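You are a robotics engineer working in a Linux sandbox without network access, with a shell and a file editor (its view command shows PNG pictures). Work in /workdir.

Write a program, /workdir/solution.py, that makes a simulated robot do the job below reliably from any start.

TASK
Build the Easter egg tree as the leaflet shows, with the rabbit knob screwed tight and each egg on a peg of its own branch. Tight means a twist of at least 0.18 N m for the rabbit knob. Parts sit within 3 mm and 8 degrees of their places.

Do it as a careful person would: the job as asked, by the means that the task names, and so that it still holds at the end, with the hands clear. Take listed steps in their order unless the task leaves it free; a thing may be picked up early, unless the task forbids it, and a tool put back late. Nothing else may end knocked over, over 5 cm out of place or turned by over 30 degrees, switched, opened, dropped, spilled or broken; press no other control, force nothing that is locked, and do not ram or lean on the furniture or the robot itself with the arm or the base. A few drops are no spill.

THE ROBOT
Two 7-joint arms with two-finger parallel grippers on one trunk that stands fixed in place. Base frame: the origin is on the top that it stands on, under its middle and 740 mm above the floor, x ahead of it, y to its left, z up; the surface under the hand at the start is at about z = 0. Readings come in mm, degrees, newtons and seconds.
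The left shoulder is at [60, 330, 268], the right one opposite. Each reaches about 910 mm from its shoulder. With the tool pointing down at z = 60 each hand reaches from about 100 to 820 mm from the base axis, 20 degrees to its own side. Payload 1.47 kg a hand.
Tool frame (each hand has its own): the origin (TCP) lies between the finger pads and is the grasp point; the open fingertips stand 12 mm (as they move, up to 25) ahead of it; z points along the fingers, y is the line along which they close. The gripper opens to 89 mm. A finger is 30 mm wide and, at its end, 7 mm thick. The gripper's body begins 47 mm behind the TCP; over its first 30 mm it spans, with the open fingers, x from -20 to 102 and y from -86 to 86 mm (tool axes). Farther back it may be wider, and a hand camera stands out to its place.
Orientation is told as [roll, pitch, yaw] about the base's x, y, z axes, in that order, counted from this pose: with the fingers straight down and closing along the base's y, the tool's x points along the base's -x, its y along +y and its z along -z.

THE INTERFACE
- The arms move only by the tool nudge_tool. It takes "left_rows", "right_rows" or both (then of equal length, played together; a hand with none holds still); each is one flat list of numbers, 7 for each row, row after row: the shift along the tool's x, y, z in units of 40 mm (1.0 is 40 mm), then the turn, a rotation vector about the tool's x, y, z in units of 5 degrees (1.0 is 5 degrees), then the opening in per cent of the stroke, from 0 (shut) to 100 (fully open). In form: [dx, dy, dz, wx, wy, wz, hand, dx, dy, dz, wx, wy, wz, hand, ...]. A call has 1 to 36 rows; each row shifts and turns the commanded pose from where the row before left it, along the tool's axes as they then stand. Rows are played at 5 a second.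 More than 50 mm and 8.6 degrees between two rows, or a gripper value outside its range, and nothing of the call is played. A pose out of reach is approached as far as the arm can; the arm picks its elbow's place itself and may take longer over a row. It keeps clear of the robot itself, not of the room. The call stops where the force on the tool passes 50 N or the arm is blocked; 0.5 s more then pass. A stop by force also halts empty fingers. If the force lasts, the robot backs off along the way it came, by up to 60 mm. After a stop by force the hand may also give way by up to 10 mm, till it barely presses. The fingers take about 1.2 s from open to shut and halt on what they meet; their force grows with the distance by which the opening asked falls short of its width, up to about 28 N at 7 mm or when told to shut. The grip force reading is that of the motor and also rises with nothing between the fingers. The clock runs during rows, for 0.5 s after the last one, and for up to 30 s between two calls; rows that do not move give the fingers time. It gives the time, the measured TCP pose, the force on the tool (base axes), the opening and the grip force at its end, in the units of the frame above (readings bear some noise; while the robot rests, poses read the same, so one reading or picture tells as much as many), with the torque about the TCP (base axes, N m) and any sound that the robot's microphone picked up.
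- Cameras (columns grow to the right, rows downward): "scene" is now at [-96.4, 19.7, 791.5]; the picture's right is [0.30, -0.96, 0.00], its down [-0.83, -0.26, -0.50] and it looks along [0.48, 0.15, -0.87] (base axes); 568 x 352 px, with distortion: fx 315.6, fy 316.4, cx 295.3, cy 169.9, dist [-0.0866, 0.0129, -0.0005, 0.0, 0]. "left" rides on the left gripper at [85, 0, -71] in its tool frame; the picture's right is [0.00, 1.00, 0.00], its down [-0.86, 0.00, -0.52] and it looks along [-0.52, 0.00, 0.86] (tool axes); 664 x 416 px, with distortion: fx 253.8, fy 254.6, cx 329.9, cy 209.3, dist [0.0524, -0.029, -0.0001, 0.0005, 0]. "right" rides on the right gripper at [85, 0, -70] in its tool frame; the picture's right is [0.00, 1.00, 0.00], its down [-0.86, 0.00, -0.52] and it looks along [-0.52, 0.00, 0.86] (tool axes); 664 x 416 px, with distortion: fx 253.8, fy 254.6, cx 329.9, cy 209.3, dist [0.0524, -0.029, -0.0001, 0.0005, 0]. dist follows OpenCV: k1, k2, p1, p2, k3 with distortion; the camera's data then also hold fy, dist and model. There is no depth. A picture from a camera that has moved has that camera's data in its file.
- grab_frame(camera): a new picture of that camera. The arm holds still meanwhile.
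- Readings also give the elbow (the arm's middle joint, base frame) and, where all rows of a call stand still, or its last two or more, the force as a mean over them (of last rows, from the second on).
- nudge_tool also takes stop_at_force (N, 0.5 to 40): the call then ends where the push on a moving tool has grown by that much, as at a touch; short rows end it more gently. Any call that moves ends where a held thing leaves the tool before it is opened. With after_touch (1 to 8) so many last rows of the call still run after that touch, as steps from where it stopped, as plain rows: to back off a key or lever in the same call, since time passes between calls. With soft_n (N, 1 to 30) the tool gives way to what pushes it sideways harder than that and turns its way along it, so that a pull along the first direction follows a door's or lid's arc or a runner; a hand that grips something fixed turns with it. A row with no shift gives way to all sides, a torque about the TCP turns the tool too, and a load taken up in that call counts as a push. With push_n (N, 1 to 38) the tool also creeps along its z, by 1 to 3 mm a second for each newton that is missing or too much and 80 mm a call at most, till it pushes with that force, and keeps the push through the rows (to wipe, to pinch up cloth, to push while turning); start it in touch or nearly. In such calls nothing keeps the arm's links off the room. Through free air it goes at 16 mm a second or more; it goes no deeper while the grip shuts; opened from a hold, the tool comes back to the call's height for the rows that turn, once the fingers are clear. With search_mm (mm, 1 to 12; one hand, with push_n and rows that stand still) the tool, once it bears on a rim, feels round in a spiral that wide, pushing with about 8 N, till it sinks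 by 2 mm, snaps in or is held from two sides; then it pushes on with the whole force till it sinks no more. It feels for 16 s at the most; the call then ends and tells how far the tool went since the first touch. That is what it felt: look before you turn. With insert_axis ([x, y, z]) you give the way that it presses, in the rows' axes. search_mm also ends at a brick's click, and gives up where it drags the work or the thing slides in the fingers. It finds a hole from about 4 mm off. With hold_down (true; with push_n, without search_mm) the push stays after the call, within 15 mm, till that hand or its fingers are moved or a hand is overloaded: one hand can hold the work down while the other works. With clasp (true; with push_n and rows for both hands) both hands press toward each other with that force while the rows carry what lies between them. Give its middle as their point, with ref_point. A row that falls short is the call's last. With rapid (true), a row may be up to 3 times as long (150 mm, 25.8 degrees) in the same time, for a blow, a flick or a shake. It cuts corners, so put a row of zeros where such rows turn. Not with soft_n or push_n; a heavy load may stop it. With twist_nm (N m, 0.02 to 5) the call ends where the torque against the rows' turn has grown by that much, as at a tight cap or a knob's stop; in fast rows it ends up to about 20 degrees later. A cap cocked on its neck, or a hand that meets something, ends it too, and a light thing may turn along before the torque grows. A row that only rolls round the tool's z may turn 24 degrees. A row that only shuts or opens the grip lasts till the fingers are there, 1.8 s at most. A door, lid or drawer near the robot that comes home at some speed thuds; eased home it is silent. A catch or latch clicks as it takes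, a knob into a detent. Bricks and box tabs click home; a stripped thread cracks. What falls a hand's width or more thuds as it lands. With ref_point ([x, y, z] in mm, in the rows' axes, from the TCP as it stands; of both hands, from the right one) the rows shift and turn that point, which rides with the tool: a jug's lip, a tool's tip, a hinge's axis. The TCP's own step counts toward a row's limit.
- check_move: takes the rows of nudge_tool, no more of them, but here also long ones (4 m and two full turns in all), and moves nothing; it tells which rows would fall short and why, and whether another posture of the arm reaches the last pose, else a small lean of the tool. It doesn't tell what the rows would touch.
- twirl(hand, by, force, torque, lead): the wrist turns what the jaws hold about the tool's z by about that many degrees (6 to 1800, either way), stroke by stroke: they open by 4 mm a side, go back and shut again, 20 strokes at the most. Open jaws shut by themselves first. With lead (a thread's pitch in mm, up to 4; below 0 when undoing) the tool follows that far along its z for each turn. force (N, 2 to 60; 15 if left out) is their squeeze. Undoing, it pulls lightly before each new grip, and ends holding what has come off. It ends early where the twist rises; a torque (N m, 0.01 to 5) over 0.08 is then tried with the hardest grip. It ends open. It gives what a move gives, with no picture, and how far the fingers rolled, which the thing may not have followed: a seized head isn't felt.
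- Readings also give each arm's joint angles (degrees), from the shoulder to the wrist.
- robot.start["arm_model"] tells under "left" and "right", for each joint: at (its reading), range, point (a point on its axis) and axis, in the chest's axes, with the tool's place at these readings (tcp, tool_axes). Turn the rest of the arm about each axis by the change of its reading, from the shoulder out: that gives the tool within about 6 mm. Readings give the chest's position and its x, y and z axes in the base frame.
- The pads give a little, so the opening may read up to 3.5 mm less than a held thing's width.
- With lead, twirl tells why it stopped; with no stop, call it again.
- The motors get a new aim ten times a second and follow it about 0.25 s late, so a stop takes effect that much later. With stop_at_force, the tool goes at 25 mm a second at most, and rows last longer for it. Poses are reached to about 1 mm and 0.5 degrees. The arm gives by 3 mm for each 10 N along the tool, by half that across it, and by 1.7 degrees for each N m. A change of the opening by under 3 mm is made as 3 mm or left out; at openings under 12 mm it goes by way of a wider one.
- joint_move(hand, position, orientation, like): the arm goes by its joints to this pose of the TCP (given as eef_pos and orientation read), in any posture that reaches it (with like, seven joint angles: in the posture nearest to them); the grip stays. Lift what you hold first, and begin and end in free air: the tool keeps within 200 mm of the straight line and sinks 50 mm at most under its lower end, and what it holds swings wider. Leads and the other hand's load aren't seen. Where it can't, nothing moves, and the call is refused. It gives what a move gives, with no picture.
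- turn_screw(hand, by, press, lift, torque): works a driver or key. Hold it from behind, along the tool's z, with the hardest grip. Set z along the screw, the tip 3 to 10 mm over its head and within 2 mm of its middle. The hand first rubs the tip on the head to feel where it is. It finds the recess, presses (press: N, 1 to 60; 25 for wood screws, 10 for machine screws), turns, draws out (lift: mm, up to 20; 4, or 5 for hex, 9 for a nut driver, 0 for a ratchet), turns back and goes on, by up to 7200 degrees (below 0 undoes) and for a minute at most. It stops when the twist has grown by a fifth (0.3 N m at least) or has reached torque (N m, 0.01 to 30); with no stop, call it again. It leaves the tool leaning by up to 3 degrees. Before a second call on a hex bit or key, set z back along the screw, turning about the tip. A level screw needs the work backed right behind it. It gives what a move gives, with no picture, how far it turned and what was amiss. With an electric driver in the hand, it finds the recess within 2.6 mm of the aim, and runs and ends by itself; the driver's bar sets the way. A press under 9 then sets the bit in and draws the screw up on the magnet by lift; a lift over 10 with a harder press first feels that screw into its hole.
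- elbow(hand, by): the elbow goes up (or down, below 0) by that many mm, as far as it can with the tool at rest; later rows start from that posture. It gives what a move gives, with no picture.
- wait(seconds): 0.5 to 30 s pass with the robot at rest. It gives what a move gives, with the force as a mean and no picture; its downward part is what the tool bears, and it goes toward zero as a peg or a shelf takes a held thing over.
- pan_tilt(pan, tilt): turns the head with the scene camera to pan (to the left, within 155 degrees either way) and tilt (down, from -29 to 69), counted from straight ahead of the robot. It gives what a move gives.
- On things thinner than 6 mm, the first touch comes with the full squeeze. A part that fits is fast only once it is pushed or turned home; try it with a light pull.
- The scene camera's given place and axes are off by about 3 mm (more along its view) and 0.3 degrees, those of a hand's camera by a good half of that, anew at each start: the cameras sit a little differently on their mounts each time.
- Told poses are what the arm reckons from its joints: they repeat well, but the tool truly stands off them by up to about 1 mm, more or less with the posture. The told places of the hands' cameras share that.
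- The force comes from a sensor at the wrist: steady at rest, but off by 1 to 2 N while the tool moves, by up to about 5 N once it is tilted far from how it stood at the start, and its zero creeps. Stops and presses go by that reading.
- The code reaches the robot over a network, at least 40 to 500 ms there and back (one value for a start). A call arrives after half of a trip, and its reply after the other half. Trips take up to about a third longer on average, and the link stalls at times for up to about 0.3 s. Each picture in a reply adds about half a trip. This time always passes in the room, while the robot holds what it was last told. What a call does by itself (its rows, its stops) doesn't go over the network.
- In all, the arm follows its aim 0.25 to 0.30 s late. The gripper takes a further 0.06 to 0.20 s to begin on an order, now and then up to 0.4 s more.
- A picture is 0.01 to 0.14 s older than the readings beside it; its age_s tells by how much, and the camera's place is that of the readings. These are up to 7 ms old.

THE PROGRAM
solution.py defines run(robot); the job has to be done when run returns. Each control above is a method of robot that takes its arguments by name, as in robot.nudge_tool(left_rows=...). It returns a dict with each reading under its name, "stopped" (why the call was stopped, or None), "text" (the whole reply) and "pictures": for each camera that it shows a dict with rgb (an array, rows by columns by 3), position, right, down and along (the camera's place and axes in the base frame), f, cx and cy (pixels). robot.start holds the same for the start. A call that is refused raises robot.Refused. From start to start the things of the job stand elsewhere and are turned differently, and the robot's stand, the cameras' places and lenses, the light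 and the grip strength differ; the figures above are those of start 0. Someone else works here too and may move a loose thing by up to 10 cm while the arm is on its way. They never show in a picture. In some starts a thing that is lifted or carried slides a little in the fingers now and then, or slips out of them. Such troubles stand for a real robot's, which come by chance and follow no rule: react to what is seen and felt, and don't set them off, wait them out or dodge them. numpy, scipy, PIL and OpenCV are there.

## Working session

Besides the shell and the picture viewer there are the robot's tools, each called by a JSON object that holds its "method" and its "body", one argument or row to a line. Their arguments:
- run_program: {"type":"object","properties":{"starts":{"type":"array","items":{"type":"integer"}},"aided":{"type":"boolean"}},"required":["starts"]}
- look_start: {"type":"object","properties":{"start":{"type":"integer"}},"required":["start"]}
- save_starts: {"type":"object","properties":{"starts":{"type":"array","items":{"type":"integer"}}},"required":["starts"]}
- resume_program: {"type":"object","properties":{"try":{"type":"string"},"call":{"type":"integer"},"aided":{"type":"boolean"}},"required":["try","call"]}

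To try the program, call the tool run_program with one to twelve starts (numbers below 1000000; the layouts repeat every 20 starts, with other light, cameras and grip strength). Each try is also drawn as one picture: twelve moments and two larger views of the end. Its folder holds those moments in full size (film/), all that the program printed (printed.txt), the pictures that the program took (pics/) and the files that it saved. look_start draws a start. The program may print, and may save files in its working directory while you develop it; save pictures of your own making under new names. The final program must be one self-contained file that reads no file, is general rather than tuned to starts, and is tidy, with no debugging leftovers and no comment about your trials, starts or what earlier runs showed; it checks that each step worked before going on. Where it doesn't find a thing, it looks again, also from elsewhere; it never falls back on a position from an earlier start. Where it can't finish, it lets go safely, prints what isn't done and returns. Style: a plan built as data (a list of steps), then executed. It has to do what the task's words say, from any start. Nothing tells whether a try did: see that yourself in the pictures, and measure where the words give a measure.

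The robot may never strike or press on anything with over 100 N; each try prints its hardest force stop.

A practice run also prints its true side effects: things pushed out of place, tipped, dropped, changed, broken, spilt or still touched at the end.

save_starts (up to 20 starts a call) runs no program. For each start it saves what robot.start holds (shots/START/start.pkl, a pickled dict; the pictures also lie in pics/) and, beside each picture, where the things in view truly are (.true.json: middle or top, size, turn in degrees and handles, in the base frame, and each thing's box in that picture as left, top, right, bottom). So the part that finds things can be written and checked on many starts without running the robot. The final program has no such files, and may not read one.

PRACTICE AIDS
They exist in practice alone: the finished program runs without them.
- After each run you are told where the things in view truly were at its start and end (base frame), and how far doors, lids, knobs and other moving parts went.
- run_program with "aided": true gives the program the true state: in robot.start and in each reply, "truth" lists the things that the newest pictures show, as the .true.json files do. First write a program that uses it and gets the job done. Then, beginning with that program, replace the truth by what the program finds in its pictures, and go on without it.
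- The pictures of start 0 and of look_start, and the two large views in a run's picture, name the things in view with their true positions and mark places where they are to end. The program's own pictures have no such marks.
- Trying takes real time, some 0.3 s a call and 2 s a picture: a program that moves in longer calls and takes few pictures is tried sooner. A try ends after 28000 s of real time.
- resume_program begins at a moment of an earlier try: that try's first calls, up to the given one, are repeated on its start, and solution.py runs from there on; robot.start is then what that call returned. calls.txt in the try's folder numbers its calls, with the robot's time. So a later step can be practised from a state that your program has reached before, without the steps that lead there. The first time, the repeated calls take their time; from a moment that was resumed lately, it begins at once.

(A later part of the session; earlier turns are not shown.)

```bash
cd /workdir/dev; cat p6_find.py p7_robot.py
```

```text
# ---------------------------------------------------------------- finding things

LEAFLET_WIDTH, LEAFLET_LENGTH, LEAFLET_LEAN = 420.0, 305.0, 30.0
# The leaflet stands in the middle of the table's far side; these are counted from its foot.
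TABLE_LOW, TABLE_HIGH, WALL = np.array([-587.0, -620.0]), np.array([213.0, 620.0]), 228.0
MAST_BOXES = [box((-52, -52, 0), (52, 52, 110)), box((-120, -28, 110), (30, 28, 390))]

Sighting = namedtuple("Sighting", "thing support colour contrast share")


def find_leaflet(views):
    """The place on the table of the middle of the leaflet's lower edge: a bright sheet on a darker ground."""
    half, slope = LEAFLET_WIDTH / 2, turn((0, LEAFLET_LEAN, 0))
    rim = [((0, y, 6), -Z) for y in np.linspace(-half + 10, half - 10, 16)]
    rim += [((0, side * half, z), side * Y) for side in (-1, 1) for z in np.linspace(15, 130, 8)]
    places = np.array([(x, y, 0.0) for x in range(400, 700, 5) for y in range(-250, 400, 5)])
    score = np.zeros(len(places))
    for view in views:
        inner, outer = (view.project(places[:, None] + np.array([p + step * n for p, n in rim]) @ slope.T)
                        for step in (-5, 8))
        seen = ((inner > 0) & (inner < view.size - 1)).all(-1)
        step = view.sample(view.light, inner) - view.sample(view.light, outer)
        score += ((np.clip(step, -0.2, 0.6) - 0.1) * seen).sum(1)
    return places[score.argmax()] if score.max() > 6 else None


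def table_tone(view):
    grid = np.array([(x, y, 0.0) for x in np.linspace(130, 480, 16) for y in np.linspace(-430, 430, 36)])
    return np.median(view.sample(view.chroma, view.project(grid[view.shows(grid)])), axis=0)


def lying(shape, position, direction):
    """The pose of a round part that lies on its side at a position on the ground, its top toward a heading."""
    middle = np.add(position, (0, 0, shape.width / 2))
    return spun(direction, middle) @ pose(axes=turn((0, 90, 0))) @ pose((0, 0, -shape.middle))


def guesses(view, shape, pixels, ground):
    """Poses of the shape that a patch of its colour may stand for, the likeliest first."""
    spots = view.on_level(pixels, ground + shape.middle)[:, :2]
    centre, sides, direction = cv2.minAreaRect(spots.astype(np.float32))
    if shape.spins is not ALL_ROUND:
        length = 2 * shape.boxes[0][1][0]
        fits = -25 < max(sides) - length < 30 and min(sides) > 0.6 * shape.width
        return [spun(direction + 90 * (sides[1] > sides[0]), (*centre, ground))] if fits else []
    if max(sides) > 150 or min(sides) < 0.45 * shape.width:
        return []
    centre = np.r_[view.on_level(pixels.mean(0, keepdims=True), ground + shape.middle)[0, :2], ground]
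    axis = heading(np.linalg.eigh(np.cov(spots.T))[1][:, 1])
    on_side = [lying(shape, centre, axis + k) for k in (0, 180, 90, 270)]
    return [*on_side, pose(centre)] if shape.family == "knob" else [pose(centre), *on_side]


def measure(thing, view, other_boxes, reach=10.0):
    """Fits a thing that rests on level ground to one view."""
    shape = thing.shape
    spin = 0 if thing.upright and shape.spins is ALL_ROUND else 8 if thing.upright else 25
    sigma = np.array([reach, reach, 0, 0, 0, spin], float)
    found = fit(view, thing.pose, shape, sigma, other_boxes, reach)
    seen = Thing(thing.kind, found.pose, float(np.sum((view.eye - thing.middle) ** 2) / view.eye[2]))
    return Sighting(seen, found.support, *colour_match(view, found.pose, shape, other_boxes))


def whole_branch(view, branch, other_boxes):
    """Whether the view shows both ends of the branch, and the hole half way between them."""
    half = BRANCH_LENGTHS[branch.kind] / 2
    beyond = apply(branch.pose, [(x, 0, BRANCH_THICKNESS) for x in (-half - 9, half + 9)])
    hole, *wood = view.sample(view.light, view.project(apply(branch.pose, [(x, 0, BRANCH_THICKNESS) for x in (0, -15, 15)])))
    return view.shows(beyond, other_boxes).all() and hole < min(wood) - 0.12


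def covers(view, thing, pixels):
    """Which of the pixels lie on the thing as the view shows it."""
    hull = cv2.convexHull(view.project(corners(thing.boxes).reshape(-1, 3)).astype(np.float32))
    return np.array([cv2.pointPolygonTest(hull, (float(u), float(v)), True) > -1.5 for u, v in pixels])


def patches(view, tone):
    """The patches of one colour as arrays of pixels, the largest first."""
    mask = cv2.morphologyEx((view.tone(tone) > 0.5).astype(np.uint8), cv2.MORPH_OPEN, np.ones((3, 3), np.uint8))
    if tone in EGG_COLOURS:
        mask = cv2.morphologyEx(mask, cv2.MORPH_CLOSE, np.ones((7, 7), np.uint8))
    count, labels, stats, _ = cv2.connectedComponentsWithStats(mask, connectivity=4)
    for label in sorted(range(1, count), key=lambda k: -stats[k, cv2.CC_STAT_AREA]):
        area = stats[label, cv2.CC_STAT_AREA]
        if area >= 25:
            yield np.argwhere(labels == label)[::1 + area // 600, ::-1].astype(float), area


def identify(view, tone, pixels, ground, other_boxes, expected):
    """The part that explains a patch of colour best, if any does; agreeing with an earlier view counts in favour."""
    trials = [*expected, *(Thing(kind, T) for kind, shape in SHAPES.items() if shape.tone == tone
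                           for T in guesses(view, shape, pixels, ground))]
    best, best_score = None, 0.0
    for trial in trials:
        seen, shape = measure(trial, view, other_boxes), trial.shape
        if seen.support < 0.45 or seen.contrast < 0.45 or seen.share < (0.6 if shape.spins is ALL_ROUND else 0.8):
            continue
        if shape.family == "branch" and not whole_branch(view, seen.thing, other_boxes):
            continue
        score = seen.support + seen.contrast + 2 * covers(view, seen.thing, pixels[::4]).mean()
        if any(alike(old, seen.thing) for old in expected):
            score += 0.3
        if seen.thing.upright == (shape.family == "knob"):
            score -= 0.1 + (0 if shape.family == "knob" else seen.thing.distance / 1000)
        if score > best_score:
            best, best_score = seen, score
        if score > 3.6 and shape.family != "knob":
            break
    return best


class Table:
    """What is known of the table: the leaflet, the foot, the parts built onto it and the loose parts."""

    def __init__(self, leaflet):
        self.leaflet = leaflet
        half = LEAFLET_WIDTH / 2 + 4
        self.fixtures = [*moved_boxes(pose(leaflet, turn((0, LEAFLET_LEAN, 0))),
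                                      [box((-3, -half, -60), (140, half, LEAFLET_LENGTH + 4))]),
                         box((leaflet[0] + WALL, -2000, -100), (leaflet[0] + WALL + 500, 2000, 1500))]
        self.foot, self.built, self.loose = None, {}, []

    @property
    def tree(self):
        return [self.foot, *self.built.values()] if self.foot else []

    def things(self, but=None):
        return [thing for thing in (*self.tree, *self.loose) if thing is not but]

    def boxes(self, but=None):
        return [self.fixtures[0], *(b for thing in self.things(but) for b in thing.boxes)]

    def inset(self, points):
        """How far inside the table's edges the points lie."""
        offset = np.asarray(points)[..., :2] - self.leaflet[:2]
        return np.minimum(offset - TABLE_LOW, TABLE_HIGH - offset).min(-1)

    def ground(self, point):
        """The height of what a part at this point would rest on: the foot's plate or the table."""
        return PLATE_TOP if self.foot and box_gaps(point * (1, 1, 0) + Z, self.foot.boxes[:1])[0] < 0 else 0.0

    def move_tree(self, foot):
        """Takes a new measurement of the foot, and the parts built onto it along with it."""
        found = foot.pose if angle(foot.pose[:3, 0], self.foot.pose[:3, 0]) < 90 else foot.pose @ spun(180)
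        for thing in self.built.values():
            thing.pose = found @ inverse(self.foot.pose) @ thing.pose
        self.foot.pose, self.foot.distance = found, foot.distance

    def sightings(self, view, near, radius):
        """The parts that a view shows within a radius of a point, built ones left out."""
        found = []
        for tone in (*EGG_COLOURS, "green", "white", "wood"):
            for pixels, area in patches(view, tone):
                spots = view.on_level(pixels, 18)
                free = (self.inset(spots) > 5) & view.shows(spots, self.fixtures[:1], margin=0)
                middle = spots[free].mean(0) if free.any() else None
                if (middle is None or np.linalg.norm((middle - near)[:2]) > radius
                        or area * free.mean() < 200 * view.pixels_per_mm(middle) ** 2):
                    continue
                known = [*self.built.values(), *(seen.thing for seen in found)]
                if any(thing.shape.tone == tone and covers(view, thing, pixels[free][::12]).mean() > 0.6
                       for thing in known):
                    continue
                screens = [b for thing in (*known, *self.tree) for b in thing.boxes
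                           if thing is not self.foot or area < 4000 * view.pixels_per_mm(middle) ** 2]
                expected = [thing for thing in self.loose
                            if thing.shape.tone == tone and covers(view, thing, pixels[free][::12]).mean() > 0.4]
                ground = self.ground(view.on_level(pixels[free], PLATE_TOP + 12).mean(0)) if tone != "white" or area < 4000 * view.pixels_per_mm(middle) ** 2 else 0.0
                seen = identify(view, tone, pixels[free], ground, [self.fixtures[0], *screens], expected)
                if seen:
                    found.append(seen)
        return [seen.thing for seen in found]

    def observe(self, view, near=np.zeros(3), radius=2000.0):
        """Brings the loose parts up to date from a view, and returns those that it shows."""
        shown = []
        for thing in self.sightings(view, near, radius):
            if thing.kind == "foot":
                self.foot = self.foot or thing
                if thing.distance < self.foot.distance or not alike(self.foot, thing):
                    self.move_tree(thing)
                continue
            same = [old for old in self.loose if old.shape.tone == thing.shape.tone and overlap(old, thing)]
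            if same and thing.distance > same[0].distance + 100 and alike(same[0], thing):
                thing = same[0]
            self.loose = [old for old in self.loose if old not in same] + [thing]
            shown.append(thing)
        self.loose = [thing for thing in self.loose if not (self.foot and overlap(thing, self.foot))]
        for thing in [t for t in self.loose if t not in shown and np.linalg.norm((t.middle - near)[:2]) < radius]:
            seen = measure(thing, view, self.boxes(but=thing))
            if seen.share > 0.4 and seen.support > 0.5 and seen.contrast > 0.5:
                if seen.thing.distance < thing.distance + 100:
                    thing.pose, thing.distance = seen.thing.pose, seen.thing.distance
                shown.append(thing)
            elif seen.share > 0.5 and seen.contrast < 0.25:
                self.loose.remove(thing)
        return shown


def overlap(a, b):
    """Whether two measurements put their parts in the same space."""
    return (cdist(a.balls[:, :3], b.balls[:, :3]) - a.balls[:, 3:] - b.balls[:, 3]).min() < -7


def alike(a, b):
    """Whether two measurements agree, as well as they can from where they were taken."""
    return (a.kind == b.kind and angle(a.pose[:3, 2], b.pose[:3, 2]) < 20
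            and np.linalg.norm((a.middle - b.middle)[:2]) < 2 + 0.015 * max(a.distance, b.distance))


# ---------------------------------------------------------------- driving an arm

FINGER_ROOM = 15.0
EMPTY_GRIP = 18.0


class Trouble(Exception):
    """Something went wrong that calls for a new look and another attempt."""


def nearest_on(path, T):
    """The pose on a path that lies nearest to T."""
    poses = [pose(a[:3, 3] + share * (b[:3, 3] - a[:3, 3]), turn(share * turn_between(a, b)) @ a[:3, :3])
             for a, b in itertools.pairwise(path) for share in np.linspace(0, 1, 9)]
    return min(poses, key=lambda P: separation(P, T))


class Hand:
    """One arm with its gripper and camera.

    `tool` is the measured pose and `aim` the commanded one; `load` is the held part, posed in the tool's frame.
    """

    def __init__(self, robot, side):
        start = robot.start
        self.robot, self.side = robot, side
        self.chain = Chain(start["arm_model"][side], pose(start["chest position"], np.array(start["chest axes"]).T))
        self.read(start)
        self.aim, self.grip, self.load = self.tool, FULL_OPENING, None
        view = View(start["pictures"][side])
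        self.mount = inverse(self.tool) @ view.told
        self.correction = calibrate(view, self.tool, self.opening)

    def read(self, reply):
        value = {name: reply[f"{self.side}_{name}"]
                 for name in ("eef_pos", "orientation", "joint angles", "gripper_width", "force")}
        axes = Rotation.from_euler("xyz", value["orientation"], degrees=True).as_matrix() @ DOWN
        self.tool = pose(value["eef_pos"], axes)
        self.joints, self.opening = np.array(value["joint angles"]), value["gripper_width"]
        self.force = np.array(value["force"])

    def call(self, name, **arguments):
        try:
            reply = getattr(self.robot, name)(**arguments)
        except self.robot.Refused as refusal:
            raise Trouble(f"{name} was refused: {refusal}") from None
        self.read(reply)
        return reply

    def rows(self, path):
        rows = []
        for a, b in itertools.pairwise([self.aim, *path]):
            step = inverse(a) @ b
            rows.append([*step[:3, 3] / 40, *turn_between(np.eye(4), step) / 5, 100 * self.grip / FULL_OPENING])
        return np.array(rows)

    def play(self, path, **options):
        """Plays a path; gives the reason if it was stopped."""
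        for k in range(0, len(path), 36):
            part = path[k:k + 36]
            reply = self.call("nudge_tool", **{self.side + "_rows": self.rows(part).ravel().tolist()}, **options)
            if reply["stopped"]:
                self.aim = nearest_on([self.aim, *part], self.tool)
                return reply["stopped"]
            self.aim = part[-1]
        return None

    def travel(self, path):
        """Plays a path through free air and comes to rest at its end."""
        stopped = self.play([*path, path[-1]])
        self.check_load()
        if stopped or separation(self.tool, path[-1]) > 6:
            self.aim = self.tool
            raise Trouble(f"the {self.side} hand did not arrive: {stopped or 'out of reach'}")

    def go(self, *waypoints, stride=36.0):
        self.travel(self.chain.path([self.aim, *waypoints], stride))

    def lift(self, height):
        self.go(shifted(self.aim, height * Z), stride=20)

    def feel(self, legs, force):
        """Moves gently along (pose, stride) legs, making up for the arm's lag; tells whether it touched something."""
        path = [self.aim]
        for goal, stride in legs:
            trimmed = pose(goal[:3, 3] + (self.aim[:3, 3] - self.tool[:3, 3]) * (1, 1, 0),
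                           turn(turn_between(self.tool, self.aim)) @ goal[:3, :3])
            path += self.chain.path([path[-1], trimmed], stride)
        stopped = self.play(path[1:], stop_at_force=force)
        self.check_load()
        return stopped is not None

    def swing(self, goal, posture):
        """Takes the empty hand by its joints to a pose high above everything."""
        orientation = Rotation.from_matrix(goal[:3, :3] @ DOWN).as_euler("xyz", degrees=True)
        self.call("joint_move", hand=self.side, position=goal[:3, 3].tolist(), orientation=orientation.tolist(),
                  like=posture.tolist())
        self.aim = self.tool
        if separation(self.tool, goal) > 10:
            raise Trouble(f"the {self.side} arm did not swing round")

        self.grip = opening
        self.play([self.aim, self.aim])

    def twirl(self, degrees, torque):
        """One stroke of the wrist on a screw with a pitch of 1 mm; tells whether the twist rose to the torque."""
        reply = self.call("twirl", hand=self.side, by=degrees, force=20, torque=torque, lead=1.0)
        self.aim = self.tool
        return "rose to the torque" in reply["text"]

    def check_load(self):
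        if self.load and self.opening < EMPTY_GRIP:
            part = self.let_go()
            raise Trouble(f"the {part.kind} slipped out of the {self.side} hand")

    def let_go(self):
        """Opens the fingers a little, and gives the part where it was held."""
        part, self.load = Thing(self.load.kind, self.tool @ self.load.pose, 300), None
        self.set_grip(part.shape.width + FINGER_ROOM)
        return part

    def holding_at(self, target):
        """The nearest tool pose that puts the load at the target."""
        part = self.tool @ self.load.pose
        axis = np.cross(part[:3, 2], target[:3, 2])
        axes = turn(unit(axis) * angle(part[:3, 2], target[:3, 2])) @ part[:3, :3]
        if self.load.shape.spins is not ALL_ROUND:
            axes = min((target[:3, :3], (target @ spun(180))[:3, :3]), key=lambda R: angle(R[:, 0], part[:3, 0]))
        return pose(target[:3, 3], axes) @ inverse(self.load.pose)

    def boxes(self):
        return [*hand_boxes(self.opening), *(self.load.boxes if self.load else ())]

    def screens(self, own_camera):
        """Boxes round the arm, where they may hide things from a camera."""
        links = np.r_[self.chain.column_balls()[1::2], self.chain.resting_balls(self.joints)[:-2]] - (0, 0, 0, 17)
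        hand = [*finger_boxes(self.opening, 1.0), *BODY_BOXES, *([] if own_camera else CAMERA_BOXES)]
        return [box(b[:3] - 0.8 * b[3], b[:3] + 0.8 * b[3]) for b in links] + moved_boxes(self.tool, hand)
```

```bash
cd /workdir/dev; cat p8_plan.py p90_cell.py
```

```text
# ---------------------------------------------------------------- choosing grasps and ways

Grasp = namedtuple("Grasp", "pose cost")
Approach = namedtuple("Approach", "cost tool roll")
Move = namedtuple("Move", "cost hand thing grasp pick place rise aside gate posture", defaults=(None, None))

SAFE_HEIGHT = 360.0
SET_DOWN_RISE = 60.0
ROOMY, CRAMPED = 24.0, 7.0
HANDY = (290.0, 540.0)
SWIVELS = (0, 40, -40)
PARKINGS = (60, 135, 100)
SIDE_STEPS = [np.zeros(3), *(apply(spun(direction), (far, 0, far / 3)) for far in (30, 80) for direction in range(0, 360, 45))]
TREE_ROOM = 200.0


def grasp(shape, height, bite, lean=0.0, offset=0.0, cost=0.0):
    """A grasp in the part's frame, with the fingertips `bite` past a point at that height and offset."""
    return Grasp(tool_pose((offset, 0, height), 0, lean) @ pose((0, 0, bite - fingertip(shape.width))), cost)


def fitting_grasps(kind):
    """The grasps by which a part can be put on the tree, the best first."""
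    shape = SHAPES[kind]
    if shape.family == "branch":
        offsets = [x for x in (0, 20, 42, 58, 76, 88) if x < BRANCH_LENGTHS[kind] / 2 - 18]
        return [grasp(shape, 7, 4.5, offset=x, cost=x / 30) for x in offsets]
    if shape.family == "bead":
        return [grasp(shape, 18, 9), grasp(shape, 21, 8, 41, cost=2)]
    if shape.family == "egg":
        return [grasp(shape, 20, 8, lean, cost=abs(lean) / 8) for lean in (0, 10, -12, 20, -25, 30, 38, -38)]
    return [grasp(shape, 13, 8)]


def handling_grasps(thing, stand_up):
    """The grasps by which a part can be moved on the table, or stood up if it lies on its side."""
    shape = thing.shape
    if shape.family == "branch":
        offsets = [x for x in (0, 25, -25, 50, -50, 80, -80) if abs(x) < BRANCH_LENGTHS[thing.kind] / 2 - 18]
        return [grasp(shape, 7 + abs(lean) / 6, 4.5 - abs(lean) / 15, lean, x, abs(x) / 30 + abs(lean) / 8)
                for x in offsets for lean in (0, -25, 25)]
    if thing.upright:
        return [grasp(shape, max(shape.middle, 17), 6, lean, cost=abs(lean) / 10) for lean in (0, -15, 15, -30, 30, -45, -58)]
    if stand_up:
        return [grasp(shape, max(shape.middle, 18), 3, lean, cost=cost)
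                for lean, cost in ((-55, 0), (-60, 0.5), (35, 1), (-65, 1.5), (30, 2))]
    return [grasp(shape, shape.middle + along, 6, lean, cost=abs(abs(lean) - 90) / 10 + abs(along) / 4)
            for lean in (90, -90, 70, -70, 110, -110, 45, -135) for along in ((0,) if shape.family == "egg" else (0, 12, -9))]


def crowding(gaps):
    """The cost of the gaps between the hand's boxes and other things."""
    return np.inf if gaps.min() < 2 else float((np.maximum(14 - gaps, 0) ** 2).sum() / 60)


def rising(T, rise, stride=14):
    return [shifted(T, Z * h) for h in np.linspace(0, rise, 2 + int(rise / stride))]


def pick_rise(thing, tool):
    """How far above its grasp the hand waits, so that the fingertips are well over the part."""
    top = (thing.balls[:, 2] + thing.balls[:, 3]).max()
    return max(top, 36) + 36 - apply(tool, (0, 0, fingertip(thing.shape.width)))[2]


def varied(moves):
    """The moves in their order, leaving out those whose pick or place has come up twice already."""
    uses = Counter()
    for move in moves:
        ends = [id(move.pick), id(move.place)]
        if max(uses[end] for end in ends) < 2:
            uses.update(ends)
            yield move


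def blind_spots(tool, middle, rise, boxes):
    """How many of two spots are hidden from a waiting hand's camera: one at a part's place, one `rise` above it."""
    eye = apply(tool, CAMERA_PLACE) + rise * Z
    toward = unit((eye - middle) * (1, 1, 0))
    return crosses(middle + np.array([12 * toward - 6 * Z, 20 * toward + (rise - 6) * Z]), eye, boxes).sum()


@functools.cache
def parking(chain, aside):
    """The pose and the posture in which an arm waits, turned outward by that angle."""
    park = chain.from_polar(430, aside * np.sign(chain.shoulder[1]), SAFE_HEIGHT + 30, 0, 0)
    return park, chain.plain([park])[0][0]


class Planner:
    """Finds out which hand can take a part where, and by which way.

    The idle arm waits turned `aside`; `failed` moves count against their like.
    """

    def __init__(self, table, hands):
        self.table, self.hands = table, hands
        self.aside, self.failed = PARKINGS[0], []

    def obstacles(self, hand=None, but=None):
        """All that is in the way of a hand; with no hand given, only what stands still."""
        balls = [thing.balls for thing in self.table.things(but)] + [h.chain.column_balls() for h in self.hands]
        if hand:
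            other = next(h for h in self.hands if h is not hand)
            park, posture = parking(other.chain, self.aside)
            balls += [other.chain.resting_balls(posture), moved_balls(park, HAND_BALLS)]
        return Obstacles(balls, [*self.table.fixtures, *MAST_BOXES, box((-200, -45, 390), (-10, 45, 850))])

    def doubt(self, hand, tool):
        return sum(3 for move in self.failed for T in (move.pick, move.place) if move.hand is hand
                   and np.linalg.norm(T[:3, 3] - tool[:3, 3]) < 15 and np.linalg.norm(turn_between(T, tool)) < 25)

    def approaches(self, thing, poses, hold, rise=None):
        """For each hand, the tool poses by which it can come straight down on a part at one of these poses."""
        shape, still, screens = thing.shape, self.obstacles(but=thing), self.table.boxes(but=thing)
        boxes, tools, waiting, costs = hand_boxes(shape.width + FINGER_ROOM), [], [], []
        for T, spin in itertools.product(poses, shape.spins):
            tool, middle = T @ spun(spin) @ hold, apply(T, (0, 0, shape.middle))
            if abs(tool[2, 1]) < 0.1 and tool[2, 2] < -0.35:
                height = rise or pick_rise(thing, tool)
                cost = crowding(still.gaps(rising(tool, height), boxes))
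                if cost < np.inf:
                    tools.append(tool)
                    waiting.append(shifted(tool, height * Z))
                    costs.append(cost + 3 * blind_spots(tool, middle, height, screens)
                                 + np.linalg.norm(middle - thing.middle) / 400)
        result = {hand: [] for hand in self.hands}
        for hand in self.hands if tools else ():
            strain = self.strain(hand, [*tools, *waiting], self.obstacles(hand, thing)).reshape(2, -1).max(0)
            result[hand] = sorted((Approach(costs[k] + strain[k] + self.doubt(hand, tools[k]), tools[k],
                                            hand.chain.polar(tools[k])[3])
                                   for k in np.flatnonzero(strain < np.inf)), key=lambda a: a.cost)
        return result

    @staticmethod
    def strain(hand, tools, obstacles):
        """For each tool pose, the cost of the arm's coming near its stops or near other things."""
        least = np.full(len(tools), np.inf)
        for swivel in SWIVELS:
            todo = np.flatnonzero(least > 3)
            if todo.size:
                postures, reached = hand.chain.plain(np.array(tools)[todo], swivel)
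                slack, gap = hand.chain.slack(postures), obstacles.arm_gap(hand.chain, postures)
                cost = (np.maximum(25 - slack, 0) + np.maximum(25 - gap, 0)) / 8 + np.abs(postures[:, 6]) / 400
                cost[~reached | (slack < 0) | (gap < 0)] = np.inf
                least[todo] = np.minimum(least[todo], cost + abs(swivel) / 30)
        return least

    @staticmethod
    def way_out(T, boxes, obstacles):
        """The pose beside T from which the hand has the most room to go straight up, and that room."""
        enough = min(ROOMY, obstacles.gaps([T], boxes).min())
        best, most = T, -np.inf
        for step in SIDE_STEPS:
            column = [shifted(T, step / 2), *rising(shifted(T, step), max(SAFE_HEIGHT - 30 - T[2, 3], 0), 22)]
            room = min(enough, obstacles.gaps(column, boxes).min())
            if room > most + 2:
                best, most = column[1], room
                if most > enough - 2:
                    break
        return best, most

    def paths(self, hand, start, goal, boxes, obstacles, least=-np.inf):
        """Clear paths between two poses: the lowest, the lowest that keeps a handy distance from the shoulder, a high one."""
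        chain = hand.chain
        (first, room_first), (last, room_last) = (self.way_out(T, boxes, obstacles) for T in (start, goal))
        room, levels = min(room_first, room_last), range(int(min(start[2, 3], goal[2, 3])), 420, 45)
        for span, heights in (((0, 1000), levels), (HANDY, levels), (HANDY, [SAFE_HEIGHT])) if room > least else ():
            for level in heights:
                over = [chain.from_polar(np.clip(distance, *span), azimuth, max(height, level), roll, lean)
                        for distance, azimuth, height, roll, lean in map(chain.polar, (first, last))]
                waypoints = [start, first, *over, last, goal]
                if obstacles.gaps(chain.path(waypoints, 18), boxes).min() >= room - 4:
                    yield chain.path(waypoints, 36 if room > 15 else 24)
                    break

    @staticmethod
    def route(hand, joints, paths, obstacles):
        """The first of the paths that the arm can follow with its links clear, and its last posture; or None."""
        for path in paths:
            postures = hand.chain.follow(joints, path)
            if postures is not None and obstacles.arm_gap(hand.chain, postures).min() > 0:
                return path, postures[-1]
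        return None

    def way(self, hand, goal):
        """A path on which a hand can take its load from where it is to a pose, or None."""
        around = self.obstacles(hand)
        found = self.route(hand, hand.joints, self.paths(hand, hand.aim, goal, hand.boxes(), around), around)
        return found and found[0]

    def gate(self, hand, T):
        """A roomy pose high over T, or more toward the front, from which the hand comes down to it."""
        distance, azimuth, _, roll, _ = hand.chain.polar(T)
        around, boxes = self.obstacles(hand), hand_boxes(FULL_OPENING)
        for share in (1, 0.9, 0.8, 0.7, 0.6):
            gate = hand.chain.from_polar(np.clip(distance, *HANDY), share * azimuth, SAFE_HEIGHT, roll, 0)
            if around.gaps([gate], boxes).min() > 25:
                break
        return gate

    def rehearse(self, move):
        """Goes through a whole move in thought; gives it with the posture to begin in, or None."""
        hand, chain, shape = move.hand, move.hand.chain, move.thing.shape
        around = self.obstacles(hand, move.thing)
        over_pick = shifted(move.pick, Z * pick_rise(move.thing, move.pick))
        over_place = shifted(move.place, Z * move.rise)
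        loaded = [*hand_boxes(shape.width), *moved_boxes(inverse(move.grasp), shape.boxes)]
        gate = self.gate(hand, over_pick)
        legs = [self.paths(hand, gate, over_pick, hand_boxes(shape.width + FINGER_ROOM), self.obstacles(hand), CRAMPED),
                [chain.path([over_pick, move.pick, over_pick])],
                self.paths(hand, over_pick, over_place, loaded, around, CRAMPED),
                [chain.path([over_place, move.place, over_place])]]
        for swivel, *attempt in zip(SWIVELS, *(itertools.tee(leg, len(SWIVELS)) for leg in legs)):
            (posture,), (reached,) = chain.plain([gate], swivel)
            way = reached and (None, posture)
            for paths in attempt:
                way = way and self.route(hand, way[1], paths, around)
            if way:
                return move._replace(gate=gate, posture=posture)
        return None

    def best_move(self, thing, grasps, targets, rise):
        """The easiest move that takes a part to one of the target poses, coming down on it from `rise` above."""
        best, before = None, self.aside
        spots = np.array([T[:2, 3] for T in (thing.pose, *targets[:1])])
        by_a_shoulder = cdist(spots, [hand.chain.shoulder[:2] for hand in self.hands]).min() < 270
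        for self.aside in PARKINGS if by_a_shoulder else PARKINGS[:1]:
            best = self.better_move(best, thing, grasps, targets, rise)
        self.aside = before
        return best

    def better_move(self, best, thing, grasps, targets, rise):
        """A move that is easier than the best so far, or else that one."""
        for hold in sorted(grasps, key=lambda g: g.cost):
            if best and best.cost < hold.cost + np.linalg.norm(best.place[:3, 3] - thing.middle) / 400 + 1.5:
                break
            picks = self.approaches(thing, [thing.pose], hold.pose)
            places = self.approaches(thing, targets if any(picks.values()) else [], hold.pose, rise)
            for hand in sorted(self.hands, key=lambda h: sum(a.cost for a in picks[h][:1] + places[h][:1])):
                moves = [Move(hold.cost + a.cost + b.cost + abs(a.roll - b.roll) / 200, hand, thing, hold.pose,
                              a.tool, b.tool, rise, self.aside) for a in picks[hand] for b in places[hand]]
                moves = sorted((m for m in moves if not best or m.cost < best.cost - 0.3), key=lambda m: m.cost)
                best = next(filter(None, map(self.rehearse, itertools.islice(varied(moves), 8))), best)
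        return best

    def free_spots(self, thing):
        """Roomy places on the table, the handiest first."""
        grid = np.array([(x, y, 0.0) for x in range(130, 520, 25) for y in range(-560, 561, 25)])
        around = self.obstacles(but=thing)
        room = np.minimum((cdist(grid[:, :2], around.balls[:, :2]) - around.balls[:, 3]).min(1),
                          np.minimum(box_gaps(grid + 20 * Z, around.boxes).min(0), self.table.inset(grid) - 40))
        room[np.linalg.norm(grid - self.table.foot.pose[:3, 3], axis=1) < TREE_ROOM] = 0
        reach = np.array([np.linalg.norm(grid[:, :2] - hand.chain.shoulder[:2], axis=1) for hand in self.hands])
        merit = (np.minimum(room, 110) - np.maximum(np.abs(reach - 420) - 150, 0).sum(0) / 5
                 - np.linalg.norm(grid - thing.middle, axis=1) / 25)
        spots = []
        for k in np.argsort(-merit):
            if room[k] > 35 and all(np.linalg.norm(grid[k] - spot) > 70 for spot in spots):
                spots.append(grid[k])
        return spots[:8]

    def resting_poses(self, thing, upright):
        """Poses in which a part could be set down on the table."""
        shape, around = thing.shape, self.obstacles(but=thing)
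        if upright:
            turns = range(0, 180, 20) if shape.family == "branch" else (0,)
            poses = [spun(degrees, spot) for spot in self.free_spots(thing) for degrees in turns]
        else:
            poses = [lying(shape, spot, degrees) for spot in self.free_spots(thing) for degrees in range(0, 360, 30)]
        return [T for T in poses if around.gaps([shifted(T, 12 * Z)], shape.boxes).min() > 12]

    def way_down(self, hand):
        """A tool pose, with a clear way to it, in which the hand's load rests on the table; or None."""
        part = Thing(hand.load.kind, hand.tool @ hand.load.pose)
        for upright in (True, False) if part.shape.spins is ALL_ROUND else (True,):
            places = self.approaches(part, self.resting_poses(part, upright), inverse(hand.load.pose), SET_DOWN_RISE)[hand]
            roll = hand.chain.polar(hand.tool)[3]
            for place in sorted(places, key=lambda a: a.cost + abs(a.roll - roll) / 100)[:10]:
                if self.way(hand, shifted(place.tool, SET_DOWN_RISE * Z)):
                    return place.tool
        return None

    def shift_move(self, thing, target=None, rise=None, depth=2):
        """A move on the table that stands a part up if it can; with a target, one after which the part can get there."""
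        for stand_up in (True,) if thing.upright else (True, False)[:depth]:
            poses = self.resting_poses(thing, stand_up)
            for _ in range(4):
                move = self.best_move(thing, handling_grasps(thing, stand_up), poses, SET_DOWN_RISE)
                if move is None:
                    break
                if target is None or self.leads_on(move, target, rise):
                    return move
                poses = [T for T in poses if flat_distance(T, move.place @ inverse(move.grasp)) > 5]
        return None

    def leads_on(self, move, target, rise):
        thing, before = move.thing, move.thing.pose
        thing.pose = move.place @ inverse(move.grasp)
        onward = (self.best_move(thing, fitting_grasps(thing.kind), [target], rise) if thing.upright
                  else self.shift_move(thing, target, rise, 1))
        thing.pose = before
        return onward is not None

    def hemmed_in(self, thing):
        """Whether a part lies so near the tree that it cannot be taken with ease and put on."""
        ways = (way for hold in fitting_grasps(thing.kind)
                for ways in self.approaches(thing, [thing.pose], hold.pose).values() for way in ways)
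        return (np.linalg.norm((thing.middle - self.table.foot.middle)[:2]) < TREE_ROOM - 20
                and not (thing.upright and any(way.cost < 6 for way in ways)))


# ---------------------------------------------------------------- looking at parts and carrying them

# Where the hands' cameras look from, as (distance, azimuth, roll) about the shoulder, outward counted positive.
VIEWPOINTS = ((330, 0, 0), (330, -45, 0), (330, 40, 0), (280, -70, 60), (500, 0, 150), (540, -25, 0), (480, 35, 90),
              (560, -40, -70))


def slides(load):
    """Poses to which a held part may have slid between the fingers, the nearest first."""
    steps = itertools.product((0, 3.5, -3.5, 7, -7, 11, -11), (0, 4, -4, 8, 12), (0, 3, -3, 7, -7, 12, -12))
    for x, z, tilt in sorted(steps, key=np.linalg.norm):
        yield pose((x, 0, z), turn((0, tilt, 0))) @ load.pose


class Workplace:
    """The two hands, what they know of the table, and the handling of single parts."""

    def __init__(self, robot):
        self.robot = robot
        self.hands = [Hand(robot, side) for side in ("left", "right")]
        self.tones = {}
        self.table = self.planner = self.move = None

    def view(self, picture, hand=None):
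        view = View(picture, hand.correction if hand else np.eye(4))
        view.screens = [*MAST_BOXES, *(b for h in self.hands for b in h.screens(own_camera=h is hand))]
        if hand not in self.tones:
            self.tones[hand] = table_tone(view)
        view.table_tone = self.tones[hand]
        return view

    def look(self, hand=None):
        """A new view from a hand's camera, or from the head's."""
        camera = hand.side if hand else "scene"
        return self.view(self.robot.grab_frame(camera=camera)["pictures"][camera], hand)

    def find_table(self):
        """Finds the leaflet, which tells where the table is, and the parts that show without moving an arm."""
        pictures = self.robot.start["pictures"]
        views = [self.view(pictures["scene"]), *(self.view(pictures[hand.side], hand) for hand in self.hands)]
        for pan in (0, 25, -25, 0):
            leaflet = find_leaflet(views)
            if leaflet is not None:
                self.table = Table(leaflet)
                self.planner = Planner(self.table, self.hands)
                for view in views:
                    self.table.observe(view)
                return
            self.robot.pan_tilt(pan=pan, tilt=45)
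            views.append(self.look())
        raise Trouble("the leaflet is not in sight")

    def overview(self):
        """The head's view with both arms out of the way."""
        self.planner.aside = PARKINGS[0]
        for hand in self.hands:
            self.park(hand)
        self.robot.pan_tilt(pan=0, tilt=62)
        return self.look()

    def viewpoints(self, variation):
        """The views of the hands' cameras from one place after another."""
        for (distance, azimuth, roll), hand in itertools.product(VIEWPOINTS, self.hands):
            outward = np.sign(hand.chain.shoulder[1])
            spot = hand.chain.from_polar(distance, outward * (azimuth + variation), SAFE_HEIGHT, outward * roll, 0)
            self.swing_to(hand, spot, hand.chain.plain([spot])[0][0])
            yield self.look(hand)

    def refined(self, thing, view, point, sigma, spins=(0,)):
        """The pose of a level part of the tree, measured most exactly at one point of it; None if it is not there."""
        boxes = [*self.table.boxes(but=thing), *(b for h in self.hands if h.load for b in moved_boxes(h.tool, h.load.boxes))]
        found = best_fit(fit(view, thing.pose @ spun(spin), thing.shape, sigma, boxes, reach)
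                         for reach in (2.5, 10, 20) for spin in spins)
        if found is None:
            return None
        level = spun(heading(found.pose[:3, 0]), thing.pose[:3, 3])
        return shifted(level, (apply(found.pose, point) - apply(level, point)) * (1, 1, 0))

    def measure_tree(self, view):
        found = self.refined(self.table.foot, view, (0, 0, POST_TOP), (5, 5, 0.7, 0.2, 0.2, 4))
        if found is None:
            raise Trouble("the foot is not where it was seen")
        self.table.move_tree(Thing("foot", found))

    def measure_branch(self, branch, view, point):
        """Measures a branch on the tree, which has some play on the post."""
        found = self.refined(branch, view, point, (1.5, 1.5, 0.7, 0.5, 0.5, 2), spins=(0, 2, -2, 4, -4))
        if found is not None:
            branch.pose = found

    def measure_load(self, hand, view):
        """Finds out how the part sits between the fingers; tells whether it could."""
        tool = view.told @ inverse(hand.mount)
        own, boxes = view.seen_from(tool), moved_boxes(inverse(tool), self.table.boxes())
        found = best_fit(fit(own, T, hand.load.shape, (3, 0.5, 1.5, 0.5, 1.5, 0.5), boxes) for T in slides(hand.load))
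        if found:
            hand.load.pose = found.pose
        return found is not None

    def drive(self, hand, goal):
        """Takes a hand and its load to a pose by a clear way."""
        path = self.planner.way(hand, goal)
        if path is None:
            raise Trouble(f"there is no clear way for the {hand.side} hand")
        hand.travel(path)

    def withdraw(self, hand):
        """Draws a hand straight up till it is clear of everything."""
        for _ in range(8):
            if self.planner.obstacles(hand).gaps(rising(hand.tool, 30), hand.boxes()).min() > 15:
                return
            hand.lift(30)

    def rise(self, hand):
        """Takes a hand up to where it can swing round freely."""
        if hand.tool[2, 3] < SAFE_HEIGHT - 55:
            path = self.planner.way(hand, self.planner.gate(hand, hand.tool))
            if path:
                hand.travel(path)
            else:
                hand.lift(SAFE_HEIGHT - 50 - hand.tool[2, 3])

    def park(self, hand):
        park, posture = parking(hand.chain, self.planner.aside)
        if np.abs(hand.joints - posture).max() > 5:
            self.rise(hand)
            hand.swing(park, posture)

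    def swing_to(self, hand, gate, posture):
        for other in self.hands:
            if other is not hand:
                self.park(other)
        self.rise(hand)
        hand.swing(gate, posture)

    def approach(self, move):
        """Brings the open hand over the part of a move; gives its height above the grasp."""
        self.move, self.planner.aside, rise = move, move.aside, pick_rise(move.thing, move.pick)
        self.swing_to(move.hand, move.gate, move.posture)
        move.hand.grip = FULL_OPENING
        self.drive(move.hand, shifted(move.pick, rise * Z))
        return rise

    def close_in(self, hand, part, tool, rise):
        """Lowers the fingers to both sides of a part."""
        hand.grip = part.shape.width + FINGER_ROOM
        if self.planner.obstacles(hand, part).gaps(rising(tool, rise), hand_boxes(hand.grip)).min() < 1:
            raise Trouble(f"there is no room to take the {part.kind}")
        hand.go(shifted(tool, rise * Z), shifted(tool, (rise - 20) * Z), stride=12)
        if hand.feel([(tool, 5), (tool, 5)], 5):
            raise Trouble(f"the hand touched something beside the {part.kind}")

    def pick(self, move):
        """Goes to the part, looks at it closely and lifts it."""
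        hand, thing = move.hand, move.thing
        rise = self.approach(move)
        shown = self.table.observe(self.look(hand), thing.middle, 220)
        part = next((t for t in shown if t.kind == thing.kind and np.linalg.norm(t.middle - thing.middle) < 18), None)
        if part is None:
            raise Trouble(f"the {thing.kind} is not where it was seen")
        tool = min((part.pose @ spun(spin) @ move.grasp for spin in part.shape.spins),
                   key=lambda T: np.linalg.norm(turn_between(T, move.pick)))
        if np.linalg.norm(turn_between(tool, move.pick)) > 20:
            raise Trouble(f"the {thing.kind} lies otherwise than it seemed")
        self.close_in(hand, part, tool, rise)
        hand.set_grip(0)
        if abs(hand.opening - part.shape.width + 1.5) > 4.5:
            hand.set_grip(part.shape.width + FINGER_ROOM)
            raise Trouble(f"the fingers did not close on the {thing.kind}")
        self.table.loose.remove(part)
        hand.load = Thing(part.kind, inverse(hand.tool) @ tool @ inverse(move.grasp))
        hand.load.pose[1, 3] = 0
        hand.lift(rise)

    def set_down(self, hand, place):
        """Sets the load down on the table, with the tool near a pose."""
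        target = place @ hand.load.pose
        self.drive(hand, shifted(place, SET_DOWN_RISE * Z))
        known = self.measure_load(hand, self.look(hand))
        seat = hand.holding_at(target)
        hand.go(shifted(seat, (20 if known else 45) * Z), stride=15)
        hand.feel([(shifted(seat, 5 * Z), 4 if known else 2), (shifted(seat, -2 * Z), 1.2)], 2.5)
        part = hand.let_go()
        part.pose = target
        self.table.loose.append(part)
        hand.lift(SET_DOWN_RISE + 15)

    def shift(self, move):
        self.pick(move)
        self.set_down(move.hand, move.place)

    def set_aside(self, hand):
        place = self.planner.way_down(hand)
        if place is None:
            raise Trouble(f"there is no place to set the {hand.load.kind} down")
        self.set_down(hand, place)

    def fetch(self, kind, target, rise):
        """Gets a part into a hand and `rise` above a target pose, first moving it on the table if need be."""
        for _ in range(4):
            parts = [thing for thing in self.table.loose if thing.kind == kind]
            if not parts:
                raise Trouble(f"no {kind} is in sight")
            moves = [self.planner.best_move(t, fitting_grasps(kind), [target], rise) for t in parts if t.upright]
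            move = min(filter(None, moves), key=lambda m: m.cost, default=None)
            if move:
                self.pick(move)
                self.drive(move.hand, shifted(move.place, rise * Z))
                return move.hand
            move = next(filter(None, (self.planner.shift_move(t, target, rise) for t in parts)), None)
            if move is None:
                break
            self.shift(move)
        raise Trouble(f"no hand can take the {kind} to its place")
```

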